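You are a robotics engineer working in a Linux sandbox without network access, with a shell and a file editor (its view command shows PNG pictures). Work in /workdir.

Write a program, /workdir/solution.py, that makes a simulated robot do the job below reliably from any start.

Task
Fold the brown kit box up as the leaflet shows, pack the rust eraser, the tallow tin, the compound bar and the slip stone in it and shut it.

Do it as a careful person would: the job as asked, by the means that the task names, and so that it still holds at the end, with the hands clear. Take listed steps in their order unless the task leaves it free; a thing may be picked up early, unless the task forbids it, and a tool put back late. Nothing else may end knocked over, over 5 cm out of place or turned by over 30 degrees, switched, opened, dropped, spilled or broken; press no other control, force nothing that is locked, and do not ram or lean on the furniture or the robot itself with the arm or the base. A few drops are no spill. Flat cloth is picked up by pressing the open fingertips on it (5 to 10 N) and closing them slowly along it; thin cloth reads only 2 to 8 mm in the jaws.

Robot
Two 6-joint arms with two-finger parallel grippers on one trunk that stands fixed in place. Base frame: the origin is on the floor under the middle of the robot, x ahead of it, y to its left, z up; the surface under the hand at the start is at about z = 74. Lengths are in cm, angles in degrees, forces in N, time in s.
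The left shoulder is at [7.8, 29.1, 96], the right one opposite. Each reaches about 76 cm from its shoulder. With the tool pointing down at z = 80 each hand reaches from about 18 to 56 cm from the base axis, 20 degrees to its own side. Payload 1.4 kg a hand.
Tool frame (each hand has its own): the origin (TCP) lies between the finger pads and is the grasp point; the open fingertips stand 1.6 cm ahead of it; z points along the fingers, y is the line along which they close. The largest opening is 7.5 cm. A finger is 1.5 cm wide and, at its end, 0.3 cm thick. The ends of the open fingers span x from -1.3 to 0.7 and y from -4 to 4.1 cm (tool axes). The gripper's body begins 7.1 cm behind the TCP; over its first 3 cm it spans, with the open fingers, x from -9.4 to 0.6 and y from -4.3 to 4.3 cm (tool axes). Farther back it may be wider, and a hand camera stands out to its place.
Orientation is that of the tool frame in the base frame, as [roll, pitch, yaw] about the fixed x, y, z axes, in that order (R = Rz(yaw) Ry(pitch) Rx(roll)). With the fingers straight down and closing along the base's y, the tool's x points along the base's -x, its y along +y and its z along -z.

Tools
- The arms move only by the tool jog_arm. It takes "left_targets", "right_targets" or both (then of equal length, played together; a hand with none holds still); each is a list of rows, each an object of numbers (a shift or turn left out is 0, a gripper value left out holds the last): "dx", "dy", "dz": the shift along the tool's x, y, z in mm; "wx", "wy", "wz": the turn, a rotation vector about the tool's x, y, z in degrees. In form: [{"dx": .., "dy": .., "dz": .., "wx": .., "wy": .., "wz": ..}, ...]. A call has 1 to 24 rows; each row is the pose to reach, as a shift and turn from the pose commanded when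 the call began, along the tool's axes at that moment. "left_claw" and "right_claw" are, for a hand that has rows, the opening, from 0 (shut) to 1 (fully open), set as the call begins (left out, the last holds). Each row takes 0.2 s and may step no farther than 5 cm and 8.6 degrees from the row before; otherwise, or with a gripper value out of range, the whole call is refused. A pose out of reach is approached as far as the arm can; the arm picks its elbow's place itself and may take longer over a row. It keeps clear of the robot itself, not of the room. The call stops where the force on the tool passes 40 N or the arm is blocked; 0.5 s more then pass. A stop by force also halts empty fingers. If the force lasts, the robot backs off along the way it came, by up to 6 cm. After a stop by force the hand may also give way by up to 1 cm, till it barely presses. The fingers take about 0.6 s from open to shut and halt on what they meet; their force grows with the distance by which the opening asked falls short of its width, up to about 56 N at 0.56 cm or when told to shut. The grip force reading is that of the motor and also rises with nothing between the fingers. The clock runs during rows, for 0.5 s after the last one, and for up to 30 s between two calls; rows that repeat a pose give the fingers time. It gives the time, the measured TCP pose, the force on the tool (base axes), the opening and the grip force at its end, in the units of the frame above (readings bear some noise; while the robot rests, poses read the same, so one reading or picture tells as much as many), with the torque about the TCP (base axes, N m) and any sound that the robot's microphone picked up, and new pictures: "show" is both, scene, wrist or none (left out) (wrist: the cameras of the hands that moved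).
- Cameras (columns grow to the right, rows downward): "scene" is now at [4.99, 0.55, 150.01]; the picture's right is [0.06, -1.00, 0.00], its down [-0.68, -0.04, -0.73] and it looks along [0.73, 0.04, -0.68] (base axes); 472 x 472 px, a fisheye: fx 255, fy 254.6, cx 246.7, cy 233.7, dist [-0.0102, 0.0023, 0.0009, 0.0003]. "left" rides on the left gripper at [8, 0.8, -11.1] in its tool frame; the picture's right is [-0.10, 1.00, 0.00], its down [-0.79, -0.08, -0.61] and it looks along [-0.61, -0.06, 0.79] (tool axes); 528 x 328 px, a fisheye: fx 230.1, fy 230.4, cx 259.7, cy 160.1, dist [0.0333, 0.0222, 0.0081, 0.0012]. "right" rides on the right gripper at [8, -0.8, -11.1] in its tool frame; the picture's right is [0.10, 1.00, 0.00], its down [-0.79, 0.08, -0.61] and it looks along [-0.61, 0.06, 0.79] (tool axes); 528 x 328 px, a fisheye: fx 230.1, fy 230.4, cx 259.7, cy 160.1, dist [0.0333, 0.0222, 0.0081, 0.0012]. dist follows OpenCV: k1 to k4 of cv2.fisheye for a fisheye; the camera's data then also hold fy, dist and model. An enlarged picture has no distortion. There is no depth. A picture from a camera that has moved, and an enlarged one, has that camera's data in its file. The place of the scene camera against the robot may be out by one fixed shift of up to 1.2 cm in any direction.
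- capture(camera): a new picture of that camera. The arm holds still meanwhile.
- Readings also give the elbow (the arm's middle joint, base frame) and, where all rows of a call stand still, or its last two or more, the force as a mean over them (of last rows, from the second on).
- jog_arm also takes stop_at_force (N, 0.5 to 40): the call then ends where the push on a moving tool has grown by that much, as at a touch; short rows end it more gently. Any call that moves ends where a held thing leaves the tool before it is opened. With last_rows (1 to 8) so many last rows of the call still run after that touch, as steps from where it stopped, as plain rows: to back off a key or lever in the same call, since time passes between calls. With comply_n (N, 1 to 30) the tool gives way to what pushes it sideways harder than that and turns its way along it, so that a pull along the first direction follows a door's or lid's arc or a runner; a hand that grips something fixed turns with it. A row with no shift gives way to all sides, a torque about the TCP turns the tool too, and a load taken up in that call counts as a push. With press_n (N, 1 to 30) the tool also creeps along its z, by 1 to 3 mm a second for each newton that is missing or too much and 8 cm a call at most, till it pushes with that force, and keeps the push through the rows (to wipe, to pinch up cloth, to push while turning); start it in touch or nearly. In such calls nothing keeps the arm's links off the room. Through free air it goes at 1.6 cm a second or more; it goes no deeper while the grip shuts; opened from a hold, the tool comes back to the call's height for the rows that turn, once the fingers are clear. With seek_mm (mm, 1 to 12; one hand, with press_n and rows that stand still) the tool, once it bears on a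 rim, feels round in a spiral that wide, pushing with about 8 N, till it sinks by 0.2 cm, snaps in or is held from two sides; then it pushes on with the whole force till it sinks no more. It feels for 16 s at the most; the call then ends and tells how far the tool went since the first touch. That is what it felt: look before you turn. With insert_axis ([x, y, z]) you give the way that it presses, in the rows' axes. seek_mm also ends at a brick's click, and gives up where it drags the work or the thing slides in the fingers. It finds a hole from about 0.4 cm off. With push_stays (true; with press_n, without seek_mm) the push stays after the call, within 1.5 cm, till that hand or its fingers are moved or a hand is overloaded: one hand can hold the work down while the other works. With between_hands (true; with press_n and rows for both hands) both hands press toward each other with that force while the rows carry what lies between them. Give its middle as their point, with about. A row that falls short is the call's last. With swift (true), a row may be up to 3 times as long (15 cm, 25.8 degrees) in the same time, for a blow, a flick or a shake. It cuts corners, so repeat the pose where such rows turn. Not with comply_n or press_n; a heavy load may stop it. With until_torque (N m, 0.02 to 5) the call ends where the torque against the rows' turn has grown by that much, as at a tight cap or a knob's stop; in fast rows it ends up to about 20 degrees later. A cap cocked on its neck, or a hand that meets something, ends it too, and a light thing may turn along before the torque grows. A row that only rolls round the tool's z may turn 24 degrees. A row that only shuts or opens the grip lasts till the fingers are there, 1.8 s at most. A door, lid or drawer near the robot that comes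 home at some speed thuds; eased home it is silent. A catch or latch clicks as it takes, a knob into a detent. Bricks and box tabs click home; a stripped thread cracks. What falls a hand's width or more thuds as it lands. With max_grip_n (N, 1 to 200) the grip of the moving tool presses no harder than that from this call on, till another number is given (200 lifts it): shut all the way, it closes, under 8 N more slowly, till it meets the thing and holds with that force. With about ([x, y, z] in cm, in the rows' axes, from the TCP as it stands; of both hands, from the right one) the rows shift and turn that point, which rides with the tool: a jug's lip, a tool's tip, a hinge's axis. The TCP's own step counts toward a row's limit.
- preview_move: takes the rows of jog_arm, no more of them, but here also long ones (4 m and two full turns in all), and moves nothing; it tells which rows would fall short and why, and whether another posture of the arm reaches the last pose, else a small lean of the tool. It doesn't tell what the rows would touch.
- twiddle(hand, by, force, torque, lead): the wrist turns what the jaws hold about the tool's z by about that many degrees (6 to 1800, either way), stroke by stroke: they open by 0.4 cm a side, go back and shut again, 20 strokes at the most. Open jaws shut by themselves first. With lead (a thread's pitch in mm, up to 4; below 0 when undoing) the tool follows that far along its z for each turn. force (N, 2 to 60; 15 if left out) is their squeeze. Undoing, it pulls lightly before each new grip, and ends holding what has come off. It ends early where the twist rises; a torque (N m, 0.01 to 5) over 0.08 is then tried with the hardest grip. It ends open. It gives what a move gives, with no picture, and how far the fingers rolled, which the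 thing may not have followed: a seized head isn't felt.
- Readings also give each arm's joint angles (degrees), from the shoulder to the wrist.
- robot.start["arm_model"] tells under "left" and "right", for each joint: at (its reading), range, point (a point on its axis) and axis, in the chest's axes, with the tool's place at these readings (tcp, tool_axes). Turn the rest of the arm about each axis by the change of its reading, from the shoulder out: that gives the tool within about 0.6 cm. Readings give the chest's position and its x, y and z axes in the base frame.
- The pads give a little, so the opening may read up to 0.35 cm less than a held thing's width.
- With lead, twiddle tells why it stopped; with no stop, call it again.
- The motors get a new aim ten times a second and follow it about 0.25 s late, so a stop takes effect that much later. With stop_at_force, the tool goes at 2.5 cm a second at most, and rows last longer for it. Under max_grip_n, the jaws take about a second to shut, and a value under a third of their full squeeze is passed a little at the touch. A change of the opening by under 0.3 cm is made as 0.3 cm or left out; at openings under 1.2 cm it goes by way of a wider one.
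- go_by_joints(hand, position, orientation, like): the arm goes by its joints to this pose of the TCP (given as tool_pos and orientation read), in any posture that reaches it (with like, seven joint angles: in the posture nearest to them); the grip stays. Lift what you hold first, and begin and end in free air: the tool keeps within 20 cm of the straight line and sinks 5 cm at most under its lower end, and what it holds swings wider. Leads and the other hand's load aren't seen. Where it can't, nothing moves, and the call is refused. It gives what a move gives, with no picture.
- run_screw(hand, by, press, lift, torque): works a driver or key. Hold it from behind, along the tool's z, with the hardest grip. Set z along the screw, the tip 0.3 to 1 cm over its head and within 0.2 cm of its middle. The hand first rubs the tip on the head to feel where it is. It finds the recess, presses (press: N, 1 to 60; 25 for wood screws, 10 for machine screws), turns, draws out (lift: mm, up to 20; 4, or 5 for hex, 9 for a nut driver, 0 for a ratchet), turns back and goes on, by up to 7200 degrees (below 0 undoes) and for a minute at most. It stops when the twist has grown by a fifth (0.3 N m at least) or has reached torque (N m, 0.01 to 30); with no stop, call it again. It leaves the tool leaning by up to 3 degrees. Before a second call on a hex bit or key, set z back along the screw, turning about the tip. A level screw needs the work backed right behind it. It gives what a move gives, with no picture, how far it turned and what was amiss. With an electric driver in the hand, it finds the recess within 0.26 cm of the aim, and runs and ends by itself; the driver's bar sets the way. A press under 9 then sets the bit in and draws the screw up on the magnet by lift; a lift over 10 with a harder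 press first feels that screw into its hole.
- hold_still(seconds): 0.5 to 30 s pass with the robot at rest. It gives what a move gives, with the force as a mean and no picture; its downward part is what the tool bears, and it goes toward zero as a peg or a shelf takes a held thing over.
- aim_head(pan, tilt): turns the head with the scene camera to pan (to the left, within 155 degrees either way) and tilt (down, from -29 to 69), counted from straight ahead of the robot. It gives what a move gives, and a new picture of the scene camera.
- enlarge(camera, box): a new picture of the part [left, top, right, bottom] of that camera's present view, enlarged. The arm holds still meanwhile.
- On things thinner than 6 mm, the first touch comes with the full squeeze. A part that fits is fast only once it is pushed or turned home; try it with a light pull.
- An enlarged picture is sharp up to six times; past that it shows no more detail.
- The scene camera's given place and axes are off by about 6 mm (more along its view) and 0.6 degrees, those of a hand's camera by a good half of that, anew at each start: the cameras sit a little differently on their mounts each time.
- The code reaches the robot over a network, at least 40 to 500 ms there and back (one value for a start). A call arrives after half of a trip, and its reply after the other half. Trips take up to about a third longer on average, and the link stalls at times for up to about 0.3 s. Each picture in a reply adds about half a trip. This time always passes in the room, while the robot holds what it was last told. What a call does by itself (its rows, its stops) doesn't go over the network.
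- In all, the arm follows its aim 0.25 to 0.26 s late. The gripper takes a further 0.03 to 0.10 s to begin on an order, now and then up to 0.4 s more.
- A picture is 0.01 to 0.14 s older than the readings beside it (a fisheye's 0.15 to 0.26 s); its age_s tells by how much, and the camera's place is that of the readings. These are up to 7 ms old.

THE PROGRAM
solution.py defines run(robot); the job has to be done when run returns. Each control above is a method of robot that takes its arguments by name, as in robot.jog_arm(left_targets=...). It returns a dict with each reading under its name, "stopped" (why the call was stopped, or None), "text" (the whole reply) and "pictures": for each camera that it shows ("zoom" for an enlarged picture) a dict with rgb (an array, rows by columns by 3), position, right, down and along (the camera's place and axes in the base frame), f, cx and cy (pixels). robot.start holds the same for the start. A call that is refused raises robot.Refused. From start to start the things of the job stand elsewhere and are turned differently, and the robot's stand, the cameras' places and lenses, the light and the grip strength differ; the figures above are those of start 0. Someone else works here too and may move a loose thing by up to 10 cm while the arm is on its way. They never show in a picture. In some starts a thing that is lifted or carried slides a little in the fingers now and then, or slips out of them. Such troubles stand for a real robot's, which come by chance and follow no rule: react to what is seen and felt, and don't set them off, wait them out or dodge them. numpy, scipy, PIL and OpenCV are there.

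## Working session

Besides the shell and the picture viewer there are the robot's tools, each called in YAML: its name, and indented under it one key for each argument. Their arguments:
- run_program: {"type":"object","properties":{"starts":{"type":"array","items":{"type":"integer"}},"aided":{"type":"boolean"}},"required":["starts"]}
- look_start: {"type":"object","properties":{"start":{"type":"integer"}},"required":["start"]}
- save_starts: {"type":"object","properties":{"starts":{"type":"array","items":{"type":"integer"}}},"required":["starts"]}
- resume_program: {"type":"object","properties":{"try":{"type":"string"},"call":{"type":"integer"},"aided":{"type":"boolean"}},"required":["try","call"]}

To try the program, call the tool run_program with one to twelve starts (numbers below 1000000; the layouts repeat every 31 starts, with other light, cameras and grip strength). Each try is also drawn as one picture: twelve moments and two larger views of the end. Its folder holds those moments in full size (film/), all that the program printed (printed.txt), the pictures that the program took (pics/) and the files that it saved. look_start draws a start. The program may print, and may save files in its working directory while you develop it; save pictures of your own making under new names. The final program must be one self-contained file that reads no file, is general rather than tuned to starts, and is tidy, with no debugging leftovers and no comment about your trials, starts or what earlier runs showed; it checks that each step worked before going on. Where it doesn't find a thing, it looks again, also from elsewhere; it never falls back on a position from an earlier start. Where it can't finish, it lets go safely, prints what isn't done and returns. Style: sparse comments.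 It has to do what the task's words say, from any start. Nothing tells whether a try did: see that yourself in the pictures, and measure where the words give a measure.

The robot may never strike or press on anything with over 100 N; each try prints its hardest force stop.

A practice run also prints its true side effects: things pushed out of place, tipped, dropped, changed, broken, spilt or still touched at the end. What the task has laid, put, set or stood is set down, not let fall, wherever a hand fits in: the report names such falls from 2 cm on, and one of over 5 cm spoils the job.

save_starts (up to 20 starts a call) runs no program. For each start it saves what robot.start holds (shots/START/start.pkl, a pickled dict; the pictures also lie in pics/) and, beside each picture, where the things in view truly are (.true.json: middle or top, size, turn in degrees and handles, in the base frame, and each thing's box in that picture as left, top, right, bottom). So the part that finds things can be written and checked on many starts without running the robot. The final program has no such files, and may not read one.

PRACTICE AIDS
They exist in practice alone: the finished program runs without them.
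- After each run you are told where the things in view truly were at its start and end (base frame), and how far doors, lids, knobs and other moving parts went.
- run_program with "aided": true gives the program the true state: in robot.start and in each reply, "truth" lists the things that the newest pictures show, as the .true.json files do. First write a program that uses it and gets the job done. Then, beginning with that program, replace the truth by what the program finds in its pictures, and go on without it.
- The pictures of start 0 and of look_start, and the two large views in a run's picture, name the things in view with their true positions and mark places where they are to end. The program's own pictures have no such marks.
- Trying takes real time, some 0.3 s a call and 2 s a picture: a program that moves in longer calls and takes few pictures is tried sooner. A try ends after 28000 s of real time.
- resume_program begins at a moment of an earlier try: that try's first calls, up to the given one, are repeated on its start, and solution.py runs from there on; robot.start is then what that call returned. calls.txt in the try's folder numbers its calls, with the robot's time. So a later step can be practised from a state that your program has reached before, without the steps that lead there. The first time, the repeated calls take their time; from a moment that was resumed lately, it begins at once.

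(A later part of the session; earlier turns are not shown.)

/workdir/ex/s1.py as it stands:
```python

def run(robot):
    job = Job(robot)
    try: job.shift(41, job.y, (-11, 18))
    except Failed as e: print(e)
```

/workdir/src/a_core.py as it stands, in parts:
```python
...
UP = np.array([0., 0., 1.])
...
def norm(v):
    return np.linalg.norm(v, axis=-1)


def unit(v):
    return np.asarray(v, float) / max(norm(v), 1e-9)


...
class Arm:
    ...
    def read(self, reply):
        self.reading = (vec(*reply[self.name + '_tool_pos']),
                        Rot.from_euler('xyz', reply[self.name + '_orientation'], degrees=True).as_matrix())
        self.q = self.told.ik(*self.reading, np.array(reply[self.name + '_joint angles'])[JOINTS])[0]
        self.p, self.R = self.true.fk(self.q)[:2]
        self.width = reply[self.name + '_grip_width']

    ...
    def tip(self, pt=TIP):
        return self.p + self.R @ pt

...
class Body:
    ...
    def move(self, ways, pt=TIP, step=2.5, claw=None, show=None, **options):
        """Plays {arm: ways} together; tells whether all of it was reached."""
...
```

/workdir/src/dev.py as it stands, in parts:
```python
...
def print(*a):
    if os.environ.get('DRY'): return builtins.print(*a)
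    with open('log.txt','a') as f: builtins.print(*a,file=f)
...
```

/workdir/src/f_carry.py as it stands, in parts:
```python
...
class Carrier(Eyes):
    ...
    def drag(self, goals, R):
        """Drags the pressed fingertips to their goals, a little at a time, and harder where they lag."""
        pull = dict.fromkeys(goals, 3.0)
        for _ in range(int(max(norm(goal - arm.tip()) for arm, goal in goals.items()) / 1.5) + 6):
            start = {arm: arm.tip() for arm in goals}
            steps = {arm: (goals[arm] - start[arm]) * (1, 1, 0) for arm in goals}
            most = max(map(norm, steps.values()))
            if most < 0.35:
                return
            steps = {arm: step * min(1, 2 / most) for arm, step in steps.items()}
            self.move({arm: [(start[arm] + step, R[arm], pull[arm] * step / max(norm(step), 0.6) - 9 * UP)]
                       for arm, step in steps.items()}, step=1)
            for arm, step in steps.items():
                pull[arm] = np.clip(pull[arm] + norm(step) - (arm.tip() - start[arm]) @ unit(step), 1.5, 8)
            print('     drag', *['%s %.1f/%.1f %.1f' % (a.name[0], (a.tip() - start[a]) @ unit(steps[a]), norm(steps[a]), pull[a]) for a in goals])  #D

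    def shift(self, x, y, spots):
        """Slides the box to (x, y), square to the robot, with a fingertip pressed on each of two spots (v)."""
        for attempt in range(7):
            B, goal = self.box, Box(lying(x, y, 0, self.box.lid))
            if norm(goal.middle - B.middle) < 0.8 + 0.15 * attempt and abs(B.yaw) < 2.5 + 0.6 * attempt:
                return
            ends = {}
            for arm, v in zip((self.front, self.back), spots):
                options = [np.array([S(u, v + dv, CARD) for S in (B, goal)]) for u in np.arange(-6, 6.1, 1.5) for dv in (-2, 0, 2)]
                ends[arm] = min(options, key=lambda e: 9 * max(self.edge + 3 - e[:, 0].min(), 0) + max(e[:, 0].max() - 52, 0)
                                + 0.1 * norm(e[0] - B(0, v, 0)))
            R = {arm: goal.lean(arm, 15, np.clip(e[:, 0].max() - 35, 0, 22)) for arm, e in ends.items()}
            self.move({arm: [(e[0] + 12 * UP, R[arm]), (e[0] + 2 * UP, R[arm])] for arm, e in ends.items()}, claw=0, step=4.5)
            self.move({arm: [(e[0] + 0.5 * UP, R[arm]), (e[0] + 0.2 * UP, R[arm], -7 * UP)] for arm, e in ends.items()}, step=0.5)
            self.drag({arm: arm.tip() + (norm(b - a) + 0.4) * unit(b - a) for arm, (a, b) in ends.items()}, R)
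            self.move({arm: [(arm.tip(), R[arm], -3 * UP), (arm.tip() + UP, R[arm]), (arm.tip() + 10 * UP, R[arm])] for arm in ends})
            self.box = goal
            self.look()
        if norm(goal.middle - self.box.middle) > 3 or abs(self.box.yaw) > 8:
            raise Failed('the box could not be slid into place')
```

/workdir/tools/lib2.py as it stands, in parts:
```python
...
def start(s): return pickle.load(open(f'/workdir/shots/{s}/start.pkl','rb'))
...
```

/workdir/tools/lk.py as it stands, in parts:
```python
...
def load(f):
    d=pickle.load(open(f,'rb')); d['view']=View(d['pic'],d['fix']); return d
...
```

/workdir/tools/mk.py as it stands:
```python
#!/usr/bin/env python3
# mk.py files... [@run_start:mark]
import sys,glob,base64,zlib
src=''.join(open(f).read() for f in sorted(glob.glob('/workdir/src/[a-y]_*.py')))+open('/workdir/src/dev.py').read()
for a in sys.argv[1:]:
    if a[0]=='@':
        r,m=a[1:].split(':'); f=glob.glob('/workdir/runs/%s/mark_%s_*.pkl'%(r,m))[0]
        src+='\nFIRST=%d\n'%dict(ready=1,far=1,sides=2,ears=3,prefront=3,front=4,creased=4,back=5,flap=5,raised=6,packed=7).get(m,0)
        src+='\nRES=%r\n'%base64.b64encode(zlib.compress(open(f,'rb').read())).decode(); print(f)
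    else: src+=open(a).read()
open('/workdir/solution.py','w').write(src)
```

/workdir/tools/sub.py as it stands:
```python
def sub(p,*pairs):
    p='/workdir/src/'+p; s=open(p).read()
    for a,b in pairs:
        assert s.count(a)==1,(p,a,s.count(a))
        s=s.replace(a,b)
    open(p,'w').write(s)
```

```bash
cd /workdir && cat src/c_see.py src/d_things.py; ls runs | tail -20
```

```text
class View:
    """A picture and its camera; fix takes the camera from its given pose to its true one."""

    def __init__(self, picture, fix=(NONE, np.eye(3))):
        self.camera, self.rgb = picture, np.asarray(picture['rgb'])
        axes = Rot.from_matrix(np.array([picture[k] for k in ('right', 'down', 'along')]).T).as_matrix()
        self.origin, self.axes = compose(fix, (vec(*picture['position']), axes))
        log = np.log(cv2.GaussianBlur(self.rgb.astype(np.float32), (0, 0), 0.8) + 4)
        self.light = log[..., 1]
        self.hue = np.dstack([log[..., 0] - log[..., 1], log[..., 1] - log[..., 2]])
        # The colour cast is taken from the table, the only green that fills much of a picture.
        green = (self.hue[..., 1] - self.hue[..., 0] > 0.12) & (np.abs(self.hue - (-0.03, 0.14)) < 0.12).all(-1)
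        green &= self.light > 4.1
        hue, light = (np.median(a[green], 0) for a in (self.hue, self.light)) if green.sum() > 300 else ((-0.05, 0.13), 4.8)
        self.hue, self.light = (self.hue - hue).astype(np.float32), self.light - light
        self.card = np.clip(np.minimum(self.hue @ np.float32([2.9, 1.9]), 8 * self.hue[..., 1] + 0.05), 0, 1) * (self.light > -1.1)
        self.table = (norm(self.hue) < 0.08) & (self.light > -1.1)

    def project(self, points):
        c = self.camera
        x, y, z = np.moveaxis((points - self.origin) @ self.axes, -1, 0)
        r = np.maximum(np.hypot(x, y), 1e-9)
        t = np.minimum(np.arctan2(r, z), 1.4)
        if c.get('model') == 'fisheye':
            t = t * (1 + sum(k * t ** (2 * i + 2) for i, k in enumerate(c['dist'])))
        else:
            t = np.tan(t)
        return np.stack([c['f'] * x * t / r + c['cx'], c.get('fy', c['f']) * y * t / r + c['cy']], -1)

    def shows(self, pixels, margin=4):
        return ((pixels > margin) & (pixels < np.array(self.light.shape[::-1]) - 1 - margin)).all(-1)


def sample(image, pixels):
    flat = np.float32(pixels if pixels.ndim == 3 else pixels[None])
    out = cv2.remap(image.astype(np.float32), flat[..., 0], flat[..., 1], cv2.INTER_LINEAR)
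    return out if pixels.ndim == 3 else out[0]


def grid(x0, x1, y0, y1, pitch, z=TABLE):
    x, y = np.meshgrid(np.arange(x0, x1, pitch), np.arange(y0, y1, pitch), indexing='ij')
    return np.dstack([x, y, np.full_like(x, z, float)])


def silhouette(view, points, faces):
    mask = np.zeros(view.light.shape, np.uint8)
    for side in (-1, 1):
        fill(mask, view.project(points + side * CARD / 2 * faces))
    return cv2.morphologyEx(mask, cv2.MORPH_CLOSE, np.ones((5, 5)))


def image_normals(view, points, ways):
    normal = (view.project(points + 0.05 * ways) - view.project(points))[:, ::-1] * (1, -1)
    return normal / np.maximum(norm(normal), 1e-9)[:, None]


def match(view, pose, angles, reach):
    """Where the box's rim is seen against the table: (points in the box's frame, pixels, normals)."""
    points, ways, faces = outline(pose, angles)
    mask, faces = silhouette(view, points, faces), faces * CARD / 2
    at, normal = view.project(points), image_normals(view, points, ways)
    thick = ((view.project(points + faces) - at) * normal).sum(1)
    gap = (np.abs(thick) + 2.5)[:, None] * normal
    side = sample(mask, at - gap) - sample(mask, at + gap)
    points, normal = points + faces * np.sign(thick * side)[:, None], normal * np.sign(side)[:, None]
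    at, steps = view.project(points), np.arange(-reach - 3, reach + 3.1, 0.5)
    line = at[:, None] + normal[:, None] * steps[:, None]
    card, table = sample(view.card, line), sample(view.table, line)
    crossing = (card[:, 6:-7] > 0.5) & (card[:, 7:-6] <= 0.5) & (card[:, 1:-12] > 0.7) & (table[:, 12:-1] > 0.5)
    rows, i = np.arange(len(at)), np.where(crossing, np.abs(steps[6:-7]), 1e3).argmin(1)
    a, b = card[rows, i + 6], card[rows, i + 7]
    found = at + normal * (steps[i + 6] + 0.5 * (a - 0.5) / np.maximum(a - b, 1e-6))[:, None]
    seen = crossing[rows, i] & (np.abs(side) > 0.9) & view.shows(at)
    return (points[seen] - pose[0]) @ pose[1], found[seen], normal[seen]


def align(view, pose, angles, freedom, reaches):
    """Fits the box's pose, as loose as freedom (shift, turn) says; also tells how many rim points then agree."""
    x = np.zeros(6)

    def moved(x):
        return pose[0] + (x * freedom)[:3], spin((x * freedom)[3:]) @ pose[1]

    def misses(x):
        t, R = moved(x)
        return np.r_[((view.project(points @ R.T + t) - pixels) * normals).sum(1), x]

    for reach in reaches:
        points, pixels, normals = match(view, moved(x), angles, reach)
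        x = least_squares(misses, x, loss='soft_l1', f_scale=max(0.5, reach / 6), max_nfev=12).x
    return moved(x), int((np.abs(misses(x)[:-6]) < 0.4 * reaches[-1]).sum())


def search(view, angles):
    """Rough poses of the box, the likeliest first."""
    pixels = view.project(grid(-25, 115, -85, 85, 1))
    brown = (sample(view.card, pixels) > 0.75).astype(np.float32)
    evidence = brown - sample(view.table, pixels)
    found = []
    for yaw in range(0, 360, 4):
        points = outline((vec(40, 40, 0), turn(UP, yaw)), angles)[0]
        shape = fill(np.zeros((81, 81), np.uint8), points[:, 1::-1] + points[:, 2:] * (0, 0.55))
        shape = 2 * np.float32(shape) - cv2.dilate(shape, np.ones((7, 7)))
        _, score, _, (j, i) = cv2.minMaxLoc(cv2.matchTemplate(evidence, shape, cv2.TM_CCORR))
        found.append((score, lying(i + 15, j - 45, wrap(yaw, 180), 1 if abs(wrap(yaw)) < 90 else -1)))
    return [pose for _, pose in sorted(found, key=lambda f: -f[0])[:6]]


class Gauge:
    """Measures the creases' angles in a view, by the box's silhouette and the dark flutes along its cut rims."""

    def __init__(self, view, pose):
        self.view = view
        self.scale = scale = norm(view.project(pose[0] + (0, 1, 0)) - view.project(pose[0]))
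        self.card = np.where(binary_fill_holes(view.card > 0.5) & ~view.table, np.maximum(view.card, view.card < 0.5), view.card)
        self.brown = (2 * self.card - 1) / scale ** 2
        dots = np.sqrt(np.maximum(cv2.cornerMinEigenVal(view.light, 3), 0))
        dots = cv2.GaussianBlur(dots, (0, 0), 0.13 * scale)
        inside = dots[view.card > 0.8]
        floor, peak = np.percentile(inside, (70, 99)) if inside.size else (0, 1)
        self.rims = np.clip((dots - floor) / max(peak - floor, floor), 0, 1) / scale / 255

    def likeness(self, pose, angles):
        points, _, faces = outline(pose, angles)
        pixels, lines = np.int32(self.view.project(points) * 16), np.zeros(self.brown.shape, np.uint8)
        cv2.polylines(lines, [pixels[part] for part in PARTS.values()], True, 255, 1, cv2.LINE_AA, 4)
        return float((self.brown * silhouette(self.view, points, faces) + self.rims * lines).sum())

    def scan(self, pose, angles, name, span, step, most):
        now = angles.get(name, 0)
        tries = np.unique(np.clip(now + np.arange(-span, span + 1, step), 0, min(most, 125 if name[0] in ('ear', 'wing') else 100)))
        angles[name] = max(tries, key=lambda a: self.likeness(pose, {**angles, name: a}) - 0.01 * abs(a - now))

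    def slide(self, pose, angles, step):
        """Moves the box to where it fits better."""
        best = self.likeness(pose, angles)
        for _ in range(12):
            tries = [(pose[0] + (x, y, 0), turn(UP, 4 * yaw) @ pose[1]) for x, y, yaw in step * np.r_[np.eye(3), -np.eye(3)]]
            score, better = max(((self.likeness(p, angles), p) for p in tries), key=lambda t: t[0])
            if score <= best:
                break
            best, pose = score, better
        return pose

    def fit(self, pose, angles, names, widest, moved):
        """The box's pose, its angles with the named ones measured, and their likeness."""
        start, angles = angles, dict(angles)
        for step, span, pitch in ((1 if moved else 0.01, 120, 5), (0.3, 20, 2.5), (0, 4, 1)):
            pose = self.slide(pose, angles, step) if step else align(self.view, pose, angles, vec(1, 1, 0, 0, 0, 2), (5, 3, 2))[0]
            for name in names:
                self.scan(pose, angles, name, span, pitch, start.get(name, 0) + widest)
        pose = align(self.view, pose, angles, vec(1, 1, 0, 0, 0, 2), (4, 2))[0]
        return pose, angles, self.likeness(pose, angles)

    def agreement(self, pose, angles):
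        """The share of the silhouette that is card, less the share of a band round it that is."""
        mask = silhouette(self.view, *outline(pose, angles)[::2]) > 0
        gap = cv2.distanceTransform(np.uint8(~mask), cv2.DIST_L2, 3) / self.scale
        card = self.card > 0.5
        return card[mask].mean() - card[(gap > 0.3) & (gap < 1.5)].mean() if mask.any() else 0


def fingertips(views, hand):
    """The open fingers' ends, as points of the tool and as pixels."""
    light, found = np.percentile([np.exp(v.light) for v in views], 80, axis=0), []
    for s in (-1, 1):
        point = vec(0.5, 3.77 * s, 1.6)
        at, back = (views[0].project(hand[0] + hand[1] @ p) for p in (point, point - (0, -0.5 * s, 2)))
        ahead = unit(at - back)
        pixels = at + grid(-20, 16, -18, 18, 0.25)[..., :2] @ np.array([ahead, (-ahead[1], ahead[0])])
        patch = sample(light, pixels)
        dark = patch < (np.percentile(patch, 3) + np.median(patch[-20:])) / 2
        labels = cv2.connectedComponents(np.uint8(dark))[1]
        if dark[0].any():
            finger = labels == np.bincount(labels[0][dark[0]]).argmax()
            end = np.flatnonzero(finger.any(1))[-1]
            if 8 < end < len(patch) - 8:
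                found.append((point, pixels[end][finger[end - 8:end + 1].any(0)].mean(0)))
    return found


def calibrate(arm, shots, blank, needed):
    """Finds the arm's errors and its camera's from shots (joints, reading, picture) of the flat blank."""
    views = [View(picture) for _, _, picture in shots]
    tips, hand = fingertips(views, shots[0][1]), shots[0][1]
    sights = []
    for (q, reading, _), view in zip(shots, views):
        guess = compose(compose(reading, invert(compose(arm.true.fk(q)[:2], arm.mount))), blank)
        starts = [compose((reading[0] - spin(w) @ reading[0], spin(w)), guess) for w in 4 * np.r_[[NONE], np.eye(3), -np.eye(3)]]
        pose, count = max((align(view, s, {}, np.full(6, 8), (20, 12, 6, 3, 1.5)) for s in starts), key=lambda f: f[1])
        if count > 60:
            sights.append((q, compose(compose(blank, invert(pose)), reading)))
    scale = np.repeat([0.8, 2.5, 1.0, 0.8, 0.4, 0.3], 3)
    lens = hand[1].T @ (views[0].origin - hand[0])

    def model(x):
        x = x * scale
        return arm.told.bent(x), (lens + x[12:15] - spin(x[15:]) @ lens, spin(x[15:]))

    def misses(x):
        chain, mount = model(x)
        out = [x]
        for q, (p, R) in sights:
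            c, Rc = compose(chain.fk(q)[:2], mount)
            out += [(c + Rc @ TIP - p - R @ TIP) / 0.12, rotvec(Rc @ R.T) / 0.3]
        t, R = compose(hand, invert(mount))
        return np.concatenate(out + [(views[0].project(t + R @ point) - pixel) / 0.6 for point, pixel in tips])

    fit = least_squares(misses, np.zeros(18), loss='soft_l1', max_nfev=15)
    good = np.abs(fit.fun[18:18 + 6 * len(sights)]).reshape(-1, 6).max(1, initial=0) < 3.5
    if good.sum() >= needed:
        arm.true, arm.mount = model(fit.x)
    return good.sum()


class Thing:
    """One of the things to pack: a block with a white band round its middle, or the round tin."""

    def __init__(self, name, size, *looks):
        """looks: for each way that it may show, the range of its colour and the share of it that has to be seen."""
        self.name, self.size, self.looks, self.round = name, vec(*size), looks, size[0] == size[1]
        self.place, self.yaw = None, 0

    def pattern(self, yaw, slant, pitch):
        """Its coloured part and its band (the tin's surroundings) as seen from above, its foot displaced by slant."""
        n = int(6.5 / pitch)
        image = np.zeros((8 * n + 4,) * 2, np.uint8)
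        length, width = self.size[:2] / 2
        if self.round:
            circle = np.array([sincos(a) for a in range(0, 360, 15)]) * width
            parts = [(1.8 * circle, 2), (1.3 * circle, 0), (0.88 * circle, 1)]
        else:
            corners = np.array([(1, 1), (1, -1), (-1, -1), (-1, 1)]) * (length, width)
            parts = [(corners, 1), (corners * (0.47, 1), 2)]
        for depth in [0] if self.round else np.linspace(1, 0, 6):
            for corners, kind in parts:
                points = (corners @ turn(UP, yaw)[:2, :2].T + depth * slant) / pitch * 4 + 4 * n + 1.5
                cv2.fillConvexPoly(image, np.int32(points[:, ::-1] * 16), kind, shift=4)
        return [cv2.resize(np.float32(image == k), (2 * n + 1,) * 2, interpolation=cv2.INTER_AREA) for k in (1, 2)]

    def scan(self, view, low, high, x0, x1, y0, y1, pitch, yaws):
        """Its best fit in that part of the table: (share of it that is seen, place, yaw)."""
        n = int(6.5 / pitch)
        points = grid(x0 - n * pitch, x1 + (n + 1) * pitch, y0 - n * pitch, y1 + (n + 1) * pitch, pitch, TABLE + self.size[2])
        pixels = view.project(points)
        colour = np.dstack([view.hue, view.light])
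        own = sample(((colour > low) & (colour < high)).all(-1), pixels)
        white = (norm(view.hue - (0.1, -0.04)) < 0.085) & (view.light > -0.05)
        ground = (norm(view.hue) < 0.055) & (view.light < 0.3) | (norm(view.hue - (0.26, 0.19)) < 0.08)
        white, ground = sample(white, pixels), sample(ground, pixels)
        ray = view.origin - vec((x0 + x1) / 2, (y0 + y1) / 2, TABLE)
        best = -1, None, 0
        for yaw in yaws[:1] if self.round else yaws:
            ends, band = self.pattern(yaw, np.clip(ray[:2] / ray[2] * self.size[2], -3, 3), pitch)
            score = cv2.matchTemplate(own - np.maximum(ground + white / 2 - own, 0), ends, cv2.TM_CCORR) / ends.sum()
            if self.round:
                score -= cv2.matchTemplate(own, band, cv2.TM_CCORR) / band.sum()
            else:
                middle = cv2.matchTemplate(white - ground - own / 2, band, cv2.TM_CCORR) / band.sum()
                score = (score + middle + np.minimum(score, middle)) / 3
            _, top, _, (j, i) = cv2.minMaxLoc(score)
            if top > best[0]:
                best = top, points[i + n, j + n] * (1, 1, 0) + TABLE * UP, yaw
        return best

    def find(self, *sights):
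        """Looks for it in each (view, (x0, x1, y0, y1)); tells whether it is there."""
        for low, high, needed in self.looks:
            fits = []
            for view, region in sights:
                _, (x, y, _), yaw = self.scan(view, low, high, *region, 0.4, range(0, 180, 15))
                fits.append(self.scan(view, low, high, x - 1.2, x + 1.2, y - 1.2, y + 1.2, 0.1, np.arange(yaw - 21, yaw + 22, 3)))
            score, place, yaw = max(fits, key=lambda fit: fit[0])
            self.score = score  #D
            if score > needed:
                self.place, self.yaw = place, yaw
                return True
        return False


def make_things():
    return [Thing('rust eraser', (6.4, 4, 2), ((-0.05, -0.4, -1.5), (0.16, -0.07, 0.2), 0.35)),
            Thing('tallow tin', (5.2, 5.2, 2), ((-3, -3, -3), (-0.15, -0.35, 3), 0.35), ((0.04, -0.16, -0.3), (0.2, 0, 1), 0.75)),
            Thing('compound bar', (6.6, 3, 2), ((-3, 0.08, -3), (-0.14, 3, 3), 0.35)),
            Thing('slip stone', (7, 2.6, 1.8), ((0.37, 0.1, -3), (3, 3, 3), 0.35))]
068_start20
068_start23
068_start5
069_start5
070_start13
070_start23
070_start24
070_start25
070_start3
071_start10
071_start12
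071_start17
071_start26
071_start28
071_start9
072_start17
073_start17
074_start12
075_start17
076_start17
```

```bash
cd /workdir && R=$(ls -d runs/075_* 2>/dev/null | head -1); echo $R; ls $R | head -20; head -70 $R/log.txt | cut -c1-150
```

```text
runs/075_start17
calls.txt
film
film.png
log.txt
look_040.pkl
look_052.pkl
look_064.pkl
look_074.pkl
look_086.pkl
look_096.pkl
look_104.pkl
pics
printed.txt
solution.py
     drag r 0.5/2.0 4.5 l 0.7/0.8 3.1
     drag r 2.1/2.0 4.4 l 0.6/0.7 3.2
     drag r 3.6/2.0 2.8 l 0.5/0.7 3.5
     drag r 1.1/2.0 3.6 l 1.1/1.2 3.6
     drag r 1.4/2.0 4.2 l 0.7/0.9 3.8
     drag r 1.5/1.5 4.2 l 0.6/0.6 3.9
[40] look (36.8 -6.1 -16) q=0.99 :  | 36.1 -5.2 -15 
     drag r 0.4/2.0 4.6 l 0.3/0.4 3.1
     drag r 3.2/2.0 3.4 l 0.1/0.3 3.3
     drag r 1.7/2.0 3.7 l 0.4/0.5 3.4
     drag r 1.3/2.0 4.4 l 0.2/0.5 3.8
     drag r 2.0/1.0 3.4 l 0.1/0.4 4.1
     drag r 1.3/1.1 3.1 l 0.0/0.3 4.4
[52] look (37.0 -5.8 -14) q=0.99 :  | 36.3 -4.9 -14 
     drag r 0.3/2.0 4.7 l 0.2/0.2 3.0
     drag r 3.1/2.0 3.5 l 0.0/0.2 3.2
     drag r 1.6/2.0 3.9 l 0.1/0.3 3.4
     drag r 0.9/2.0 5.0 l 0.4/0.5 3.5
     drag r 3.0/1.1 3.1 l -0.1/0.1 3.7
     drag r 2.1/1.9 3.0 l 0.1/0.2 3.7
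[64] look (37.3 -5.7 -12) q=0.99 :  | 36.6 -4.8 -12 
     drag r 0.2/2.0 4.8 l 0.3/0.2 2.9
     drag r 3.8/2.0 3.0 l -0.1/0.1 3.0
     drag r 0.7/2.0 4.3 l 0.1/0.3 3.2
     drag r 2.0/1.7 3.9 l 0.0/0.2 3.4
[74] look (37.5 -5.7 -11) q=0.99 :  | 36.8 -4.8 -11 
     drag r 0.6/2.0 4.4 l 0.2/0.2 3.0
     drag r 1.3/2.0 5.1 l -0.0/0.1 3.1
     drag r 3.8/2.0 3.3 l 0.1/0.2 3.2
     drag r 0.1/0.4 3.6 l 0.1/0.3 3.4
     drag r 0.0/0.4 3.9 l 0.0/0.2 3.6
     drag r 0.0/0.4 4.3 l 0.1/0.3 3.8
     drag r 0.0/0.4 4.6 l 0.0/0.2 4.0
[86] look (38.1 -5.8 -10) q=0.99 :  | 37.4 -4.9 -10 
     drag r 0.5/2.0 4.5 l 0.2/0.2 3.0
     drag r 2.7/2.0 3.9 l -0.0/0.2 3.2
     drag r 1.5/2.0 4.4 l 0.1/0.4 3.5
     drag r 1.1/0.6 3.9 l 0.0/0.3 3.7
     drag r 0.7/0.5 3.7 l 0.0/0.3 3.9
[96] look (38.4 -5.8 -9) q=0.99 :  | 37.7 -5.0 -9 
     drag r 0.3/2.0 4.7 l 0.1/0.2 3.1
     drag r 2.8/2.0 3.9 l -0.0/0.2 3.3
     drag r 1.4/1.6 4.1 l 0.2/0.4 3.5
[104] look (38.6 -5.9 -8) q=0.99 :  | 38.0 -5.0 -8 
the box could not be slid into place
```

View /workdir/runs/075_start17/film.png

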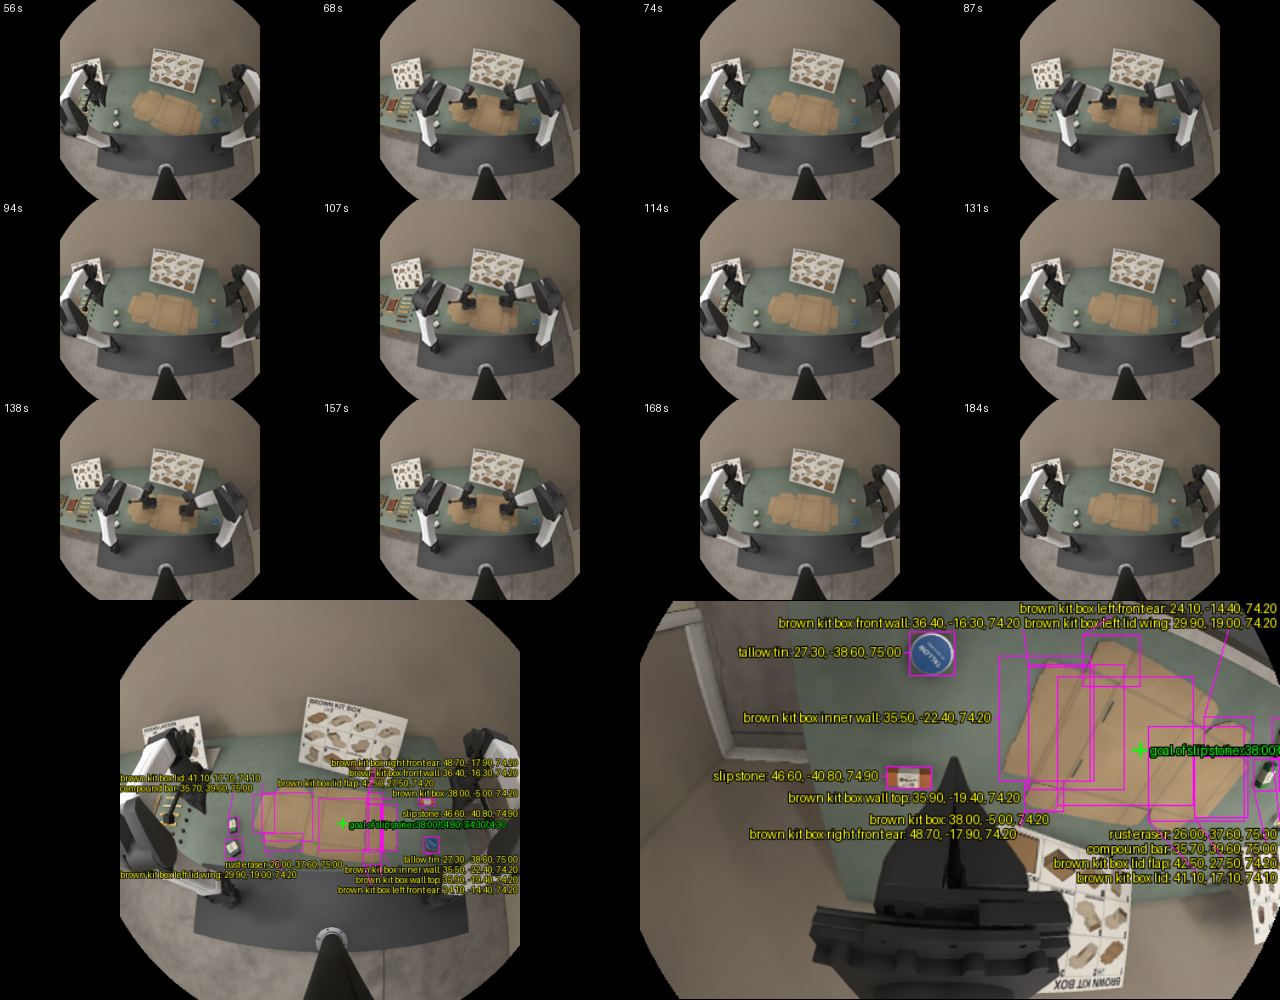

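```bash
cd /workdir && cp -r src /tmp/src_bak5 && cat tools/sub.py && python3 - <<'E'
exec(open('tools/sub.py').read())
sub('f_carry.py',
("""            steps = {arm: step * min(1, 2 / most) for arm, step in steps.items()}
            self.move({arm: [(start[arm] + step, R[arm], pull[arm] * step / max(norm(step), 0.6) - 9 * UP)]
""","""            steps = {arm: step * min(1, 2 / most) for arm, step in steps.items()}
            self.move({arm: [(start[arm] + step, R[arm], pull[arm] * step / max(norm(step), 0.6) - press[arm] * UP)]
"""),
("""        pull = dict.fromkeys(goals, 3.0)
        for _ in range(int(max(norm(goal - arm.tip()) for arm, goal in goals.items()) / 1.5) + 6):
""","""        far = {arm: norm(goal - arm.tip()) for arm, goal in goals.items()}
        press = {arm: 2.5 + 7.5 * far[arm] / max(far.values()) for arm in goals}
        pull = {arm: press[arm] / 3 for arm in goals}
        for _ in range(int(max(far.values()) / 1.5) + 6):
"""),
("norm(step) - (arm.tip() - start[arm]) @ unit(step), 1.5, 8)","norm(step) - (arm.tip() - start[arm]) @ unit(step), 0.5, 8)"),
)
E
python3 tools/mk.py ex/s1.py @071_start17:ready
```

```text
def sub(p,*pairs):
    p='/workdir/src/'+p; s=open(p).read()
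    for a,b in pairs:
        assert s.count(a)==1,(p,a,s.count(a))
        s=s.replace(a,b)
    open(p,'w').write(s)
/workdir/runs/071_start17/mark_ready_28.pkl
```

resume_program:
  try: "071_start17"
  call: 28
  aided: true

```text
start 17: the program ran to its end; ended at 109 s after 30 calls; force stops 0; side effects: none; picture: runs/077_start17/film.png
truly, at the start (base frame, cm): brown kit box middle [34.8, -7.3, 74.1], turned -23.0 degrees; rust eraser middle [26.0, 37.6, 75.0], turned 39.0 degrees; brown kit box inside top [34.8, -7.1, 74.3], turned -23.0 degrees; tallow tin middle [27.3, -38.6, 75.0], turned -131.0 degrees; compound bar middle [29.9, 24.7, 75.2], turned 160.0 degrees; slip stone middle [46.6, -40.8, 74.9], turned -89.0 degrees; brown kit box right front ear middle [41.9, -22.4, 74.1], turned to 0.0 degrees (shut 90.0, open 0.0); brown kit box wall top middle [29.2, -20.7, 74.1], turned to 0.0 degrees (shut 90.0, open 0.0); brown kit box front wall middle [30.4, -17.8, 74.1], turned to -0.0 degrees (shut 90.0, open 0.0); brown kit box inner wall middle [28.0, -23.5, 74.1], turned to 0.0 degrees (shut 90.0, open 0.0); brown kit box left back ear middle [27.6, 7.9, 74.1], turned to 0.0 degrees (shut 90.0, open 0.0); brown kit box right side middle [46.2, -12.0, 74.1], turned to -0.0 degrees (shut 90.0, open 0.0); brown kit box left side middle [23.3, -2.5, 74.1], turned to -0.0 degrees (shut 90.0, open 0.0); brown kit box left lid wing middle [33.0, 18.0, 74.1], turned to -0.0 degrees (shut 90.0, open 0.0); brown kit box left front ear middle [19.0, -12.9, 74.1], turned to -0.0 degrees (shut 90.0, open 0.0); brown kit box back wall middle [39.1, 3.3, 74.1], turned to 0.0 degrees (shut 90.0, open 0.0)
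truly, at the end (base frame, cm): brown kit box middle [39.5, -5.0, 74.2], turned -4.0 degrees; rust eraser middle [26.0, 37.6, 75.0], turned 39.0 degrees; brown kit box inside top [39.5, -4.8, 74.3], turned -4.0 degrees; tallow tin middle [27.3, -38.6, 75.0], turned -131.0 degrees; compound bar middle [35.7, 39.6, 75.0], turned -162.0 degrees; slip stone middle [46.6, -40.8, 74.9], turned -89.0 degrees; brown kit box lid flap middle [41.5, 27.7, 74.2], turned to 0.2 degrees (shut 90.0, open 0.0); brown kit box inner wall middle [38.4, -22.5, 74.2], turned to -0.0 degrees (shut 90.0, open 0.0); brown kit box wall top middle [38.6, -19.5, 74.2], turned to 0.3 degrees (shut 90.0, open 0.0); brown kit box left lid wing middle [29.6, 18.3, 74.2], turned to 0.2 degrees (shut 90.0, open 0.0); brown kit box left front ear middle [26.4, -15.5, 74.2], turned to 0.0 degrees (shut 90.0, open 0.0); brown kit box front wall middle [38.8, -16.4, 74.2], turned to -0.0 degrees (shut 90.0, open 0.0); brown kit box lid middle [40.9, 17.3, 74.1], turned to 0.0 degrees (shut 90.0, open 0.0); post cap middle [26.5, 65.0, 74.8], turned -90.0 degrees; post cap middle [31.7, 65.0, 74.8], turned -90.0 degrees; post cap middle [36.9, 65.0, 74.8], turned -90.0 degrees
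truly, parts that move: brown kit box right front ear turns from 90 (shut) to 0 (open) degrees: 0 at the start, 0 to 0 on the way, 0 at the end; brown kit box wall top turns from 90 (shut) to 0 (open) degrees: 0 at the start, 0 to 0.3 on the way, 0.3 at the end; brown kit box front wall turns from 90 (shut) to 0 (open) degrees: -0 at the start, -0 to -0 on the way, -0 at the end; brown kit box inner wall turns from 90 (shut) to 0 (open) degrees: 0 at the start, 0 to 0 on the way, -0 at the end; brown kit box left back ear turns from 90 (shut) to 0 (open) degrees: 0 at the start, 0 to 0 on the way, 0 at the end; brown kit box right side turns from 90 (shut) to 0 (open) degrees: -0 at the start, -0 to -0 on the way, 0 at the end; brown kit box left side turns from 90 (shut) to 0 (open) degrees: -0 at the start, -0 to -0 on the way, -0 at the end; brown kit box left lid wing turns from 90 (shut) to 0 (open) degrees: -0 at the start, -0 to 0.2 on the way, 0.2 at the end
```

```bash
cd /workdir && head -70 runs/077_start17/log.txt | cut -c1-150
```

```text
     drag r 0.3/2.0 5.1 l 0.5/0.8 2.2
     drag r 3.4/2.0 3.7 l 0.6/0.7 2.3
     drag r 2.4/2.0 3.3 l 0.6/0.9 2.6
     drag r 1.0/2.0 4.3 l 1.0/1.1 2.7
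     drag r 1.6/2.0 4.6 l 0.9/0.9 2.7
     drag r 2.0/1.6 4.2 l 0.5/0.6 2.8
     drag r 0.2/0.4 4.5 l -0.2/0.1 3.0
[41] look (37.3 -6.4 -15) q=0.99 :  | 36.6 -5.6 -14 
     drag r 0.6/2.0 4.7 l 0.4/0.5 1.6
     drag r 1.5/2.0 5.3 l 0.3/0.4 1.7
     drag r 3.4/2.0 3.9 l 0.3/0.4 1.8
     drag r 1.3/1.4 4.1 l 0.6/0.7 1.9
[50] look (38.7 -6.0 -9) q=0.99 :  | 38.0 -5.2 -9 
     drag r 0.7/2.0 4.7 l 0.1/0.4 1.7
     drag r 1.2/2.0 5.5 l 0.2/0.4 1.9
     drag r 2.8/2.0 4.7 l 0.5/0.5 1.9
[58] look (40.1 -5.9 -4) q=0.99 :  | 39.5 -5.0 -4 
```

```bash
cd /workdir && for r in runs/06[6-9]_* runs/07[01]_*; do echo "== $r"; grep -E "look|MARK" $r/log.txt | sed -E 's/q=.*\|/|/; s/look \([^)]*\)//' | awk '/MARK ready/{f=1} f&&/MARK far/{exit} {if(f) printf "%s ;", $0; else last=$0} /MARK ready/{printf "%s ", last}' | sed -E 's/ +/ /g' | cut -c1-260; echo; done 2>/dev/null | grep -v '^$' | head -60
```

```text
== runs/066_start20
== runs/067_start1
== runs/068_start1
MARK ready 28 ;[28] | 43.0 -5.8 5 [37] | 42.0 -5.8 4 ;[43] | 41.5 -5.9 2 ;[56] | 41.7 -6.1 3 ;[86] | 41.6 -6.1 3 ;
== runs/068_start20
MARK ready 41 ;[41] | 44.7 -13.9 -157 [50] | 41.6 2.2 -173 ;[57] | 41.4 4.8 -177 ;[64] | 41.3 5.1 -178 ;[77] | 41.5 5.2 -178 ;[107] | 41.5 5.2 -178 ;
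== runs/068_start23
MARK ready 52 ;[52] | 31.2 0.9 0 [58] | 36.2 -4.5 0 ;[64] | 37.4 -5.6 0 ;[77] | 37.5 -5.6 -1 ;[90] | 37.5 -5.6 -1 ;[103] | 37.4 -5.6 -1 ;[112] | 36.4 -5.7 0 ;[127] | 36.3 -5.7 -1 ;[142] | 36.1 -5.8 -1 ;[151] | 37.4 -5.8 0 ;[164] | 37.5 -5.8 0 ;[177] | 37.5 -5.
== runs/068_start5
MARK ready 52 ;[52] | 52.1 3.3 23 [62] | 44.3 -4.4 10 ;[71] | 41.7 -6.2 4 ;[80] | 41.1 -6.6 2 ;[93] | 41.5 -6.8 3 ;[123] | 41.4 -6.7 2 ;
== runs/069_start5
== runs/070_start13
MARK ready 39 ;[39] | 50.7 -5.5 37 [49] | 44.6 -5.4 18 ;[58] | 40.9 -5.9 8 ;[64] | 40.5 -5.8 4 ;[70] | 40.5 -5.8 3 ;[83] | 40.7 -6.0 4 ;[96] | 40.8 -6.1 5 ;[126] | 40.7 -6.1 5 ;
== runs/070_start23
MARK ready 39 ;[39] | 31.2 0.9 0 [45] | 37.7 -4.8 -1 ;[54] | 38.6 -5.6 -1 ;[67] | 38.7 -5.9 0 ;[76] | 36.1 -5.9 -1 ;[105] | 36.1 -5.9 -1 ;
== runs/070_start24
MARK ready 28 ;[28] | 54.5 -6.9 35 [38] | 46.9 -7.1 21 ;[47] | 43.8 -6.7 10 ;[56] | 41.8 -6.7 3 ;[65] | 41.3 -6.6 1 ;[78] | 41.5 -6.7 2 ;[108] | 41.5 -6.7 1 ;
== runs/070_start25
MARK ready 39 ;[39] | 33.9 -11.9 -4 [48] | 39.1 -7.7 -1 ;[57] | 40.7 -6.1 0 ;[70] | 40.9 -6.2 1 ;[76] | 39.7 -5.8 1 ;[106] | 39.6 -5.8 1 ;
== runs/070_start3
MARK ready 17 ;[17] | 44.8 2.4 168 [25] | 42.3 5.2 175 ;[32] | 41.4 6.0 177 ;[39] | 41.2 6.2 178 ;[52] | 41.3 6.2 178 ;[82] | 41.3 6.2 178 ;
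== runs/071_start10
MARK ready 61 ;[61] | 50.1 -3.7 10 [67] | 43.3 -6.1 5 ;[73] | 41.6 -6.6 3 ;[86] | 41.8 -6.8 4 ;[116] | 41.7 -6.8 4 ;
== runs/071_start12
MARK ready 39 ;[39] | 51.8 4.2 171 [48] | 43.6 6.1 175 ;[57] | 41.4 6.5 177 ;[70] | 41.6 6.7 176 ;[101] | 41.6 6.7 176 ;
== runs/071_start17
MARK ready 28 ;[28] | 34.8 -7.3 -23 [38] | 34.0 -4.6 -21 ;[48] | 34.1 -4.0 -20 ;[58] | 36.3 -4.6 -16 ;[65] | 36.6 -4.6 -12 ;[72] | 37.3 -5.0 -10 ;[78] | 37.8 -4.8 -8 ;
== runs/071_start26
MARK ready 28 ;[28] | 37.5 -7.8 -32 [37] | 40.2 -6.0 -13 ;[46] | 41.1 -5.7 -5 ;[55] | 41.1 -5.8 -2 ;[68] | 41.3 -6.0 -2 ;[100] | 41.2 -6.0 -2 ;
== runs/071_start28
MARK ready 50 ;[50] | 52.6 -15.2 25 [60] | 45.4 -9.1 12 ;[68] | 43.0 -7.1 6 ;[74] | 42.3 -6.4 3 ;[87] | 42.5 -6.5 3 ;[119] | 42.5 -6.6 3 ;
== runs/071_start9
MARK ready 39 ;[39] | 31.7 -7.1 14 [48] | 38.1 -5.0 5 ;[57] | 40.3 -5.0 3 ;[70] | 40.6 -5.0 2 ;[83] | 41.4 -5.0 3 ;[90] | 40.6 -5.4 1 ;[104] | 44.0 -5.1 3 ;[113] | 39.2 -5.2 2 ;[122] | 37.9 -5.1 2 ;[137] | 37.9 -5.2 2 ;[152] | 37.9 -5.3 1 ;[161] | 40.1 -5.1 2 
```

```bash
cd /workdir && cat /tmp/src_bak4/f_carry.py | sed -n '/def shift/,$p'; python3 - <<'E'
import pickle
d=pickle.load(open('shots/17/start.pkl','rb'))
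print(d.keys()); print(d['text'][:1500])
E
```

```text
    def shift(self, x, y, spots, within=1.2):
        """Slides the box to (x, y), square to the robot, with a fingertip pressed on each of two spots (v)."""
        for _ in range(6):
            B = self.box
            way = vec(x, y) - B.middle[:2]
            if norm(way) < within and abs(B.yaw) < 2.5:
                return
            n = int(max(abs(B.yaw) / 8, norm(way) / 4)) + 1
            stages = [Box(lying(*(B.middle[:2] + way * k), B.yaw * (1 - k), B.lid)) for k in np.linspace(0, 1, n + 1)]
            tracks = {}
            for arm, v in zip((self.front, self.back), spots):
                options = [np.array([S(u, v + dv, CARD) for S in stages]) for u in np.arange(-6, 6.1, 1.5) for dv in (-2, 0, 2)]
                tracks[arm] = min(options, key=lambda t: 9 * max(self.edge + 3 - t[:, 0].min(), 0) + max(t[:, 0].max() - 52, 0)
                                  + 0.1 * norm(t[0] - B(0, v, 0)))
            R = {arm: stages[-1].lean(arm, 15, np.clip(t[:, 0].max() - 35, 0, 22)) for arm, t in tracks.items()}
            self.move({arm: [(t[0] + 12 * UP, R[arm]), (t[0] + 2 * UP, R[arm])] for arm, t in tracks.items()}, claw=0, step=4.5)
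            self.move({arm: [(t[0] + 0.5 * UP, R[arm]), (t[0] + 0.2 * UP, R[arm], -6 * UP)] for arm, t in tracks.items()}, step=0.5)
            for arm, t in tracks.items():
                t += arm.tip() - t[0]
            push = {arm: unit(t[-1] - t[0]) * 3 - 6 * UP for arm, t in tracks.items()}
            self.move({arm: [(p, R[arm], push[arm]) for p in t] for arm, t in tracks.items()}, step=1)
            for _ in range(3):
                short = {arm: (t[-1] - arm.tip()) * (1, 1, 0) for arm, t in tracks.items()}
                if max(map(norm, short.values())) < 0.4:
                    break
                push = {arm: push[arm] + 0.9 * short[arm] for arm in tracks}
                self.move({arm: [(t[-1], R[arm], push[arm])] * 2 for arm, t in tracks.items()}, step=0.5)
            self.move({arm: [(arm.tip(), R[arm], -3 * UP), (arm.tip() + UP, R[arm]), (arm.tip() + 10 * UP, R[arm])]
                       for arm in tracks})
            self.box = stages[-1]
            self.look()
        if norm(vec(x, y) - self.box.middle[:2]) > 3 or abs(self.box.yaw) > 8:
            raise Failed('the box could not be slid into place')
dict_keys(['stopped', 'text', 't', 'left_tool_pos', 'left_orientation', 'left_wrist_force', 'left_moment', 'left_grip_width', 'left_finger_force', 'left_joint angles', 'left_elbow', 'right_tool_pos', 'right_orientation', 'right_wrist_force', 'right_moment', 'right_grip_width', 'right_finger_force', 'right_joint angles', 'right_elbow', 'chest position', 'chest axes', 'head pan, tilt', 'pictures', 'arm_model'])
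t: 0.0
left_tool_pos: [26.05, 8.44, 100.02]
left_orientation: [179.9, 0.2, 179.9]
left_wrist_force: [0.3, 0.3, 0.5]
left_moment: [-0.04, 0.0, -0.02]
left_grip_width: 7.49
left_finger_force: 0.0
left_joint angles: [41.5, 11.9, 0.0, 86.8, 81.2, 90.3, 41.5]
left_elbow: [11.61, 25.11, 121.79]
right_tool_pos: [35.56, -22.92, 95.14]
right_orientation: [179.6, 0.3, 180.0]
right_wrist_force: [0.4, 0.7, 0.5]
right_moment: [0.0, -0.02, 0.01]
right_grip_width: 7.49
right_finger_force: 0.0
right_joint angles: [11.6, 16.3, 0.0, 92.3, 71.0, 89.7, 11.6]
right_elbow: [15.19, -28.1, 121.29]
chest position: [0.0, 0.01, 96.01]
chest axes: [[1.0, 0.0, 0.0], [0.0, 1.0, 0.0], [0.0, 0.0, 1.0]]
head pan, tilt: [-5.2, 68.8]
```

```bash
cd /workdir && python3 - <<'E'
exec(open('tools/sub.py').read())
sub('f_carry.py',
("""            print('     drag', *['%s %.1f/%.1f %.1f' % (a.name[0], (a.tip() - start[a]) @ unit(steps[a]), norm(steps[a]), pull[a]) for a in goals])  #D
""",""),
("""        for attempt in range(7):
            B, goal""","""        for attempt in range(12):
            B, goal"""),
("0.8 + 0.15 * attempt and abs(B.yaw) < 2.5 + 0.6 * attempt","0.8 + 0.12 * attempt and abs(B.yaw) < 2.5 + 0.35 * attempt"),
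('''"""Drags the pressed fingertips to their goals, a little at a time, and harder where they lag."""''',
 '''"""Drags the fingertips to their goals, harder where they lag; one that is only a pivot presses lightly."""'''),
)
E
python3 tools/mk.py
```

```text
(no output)
```

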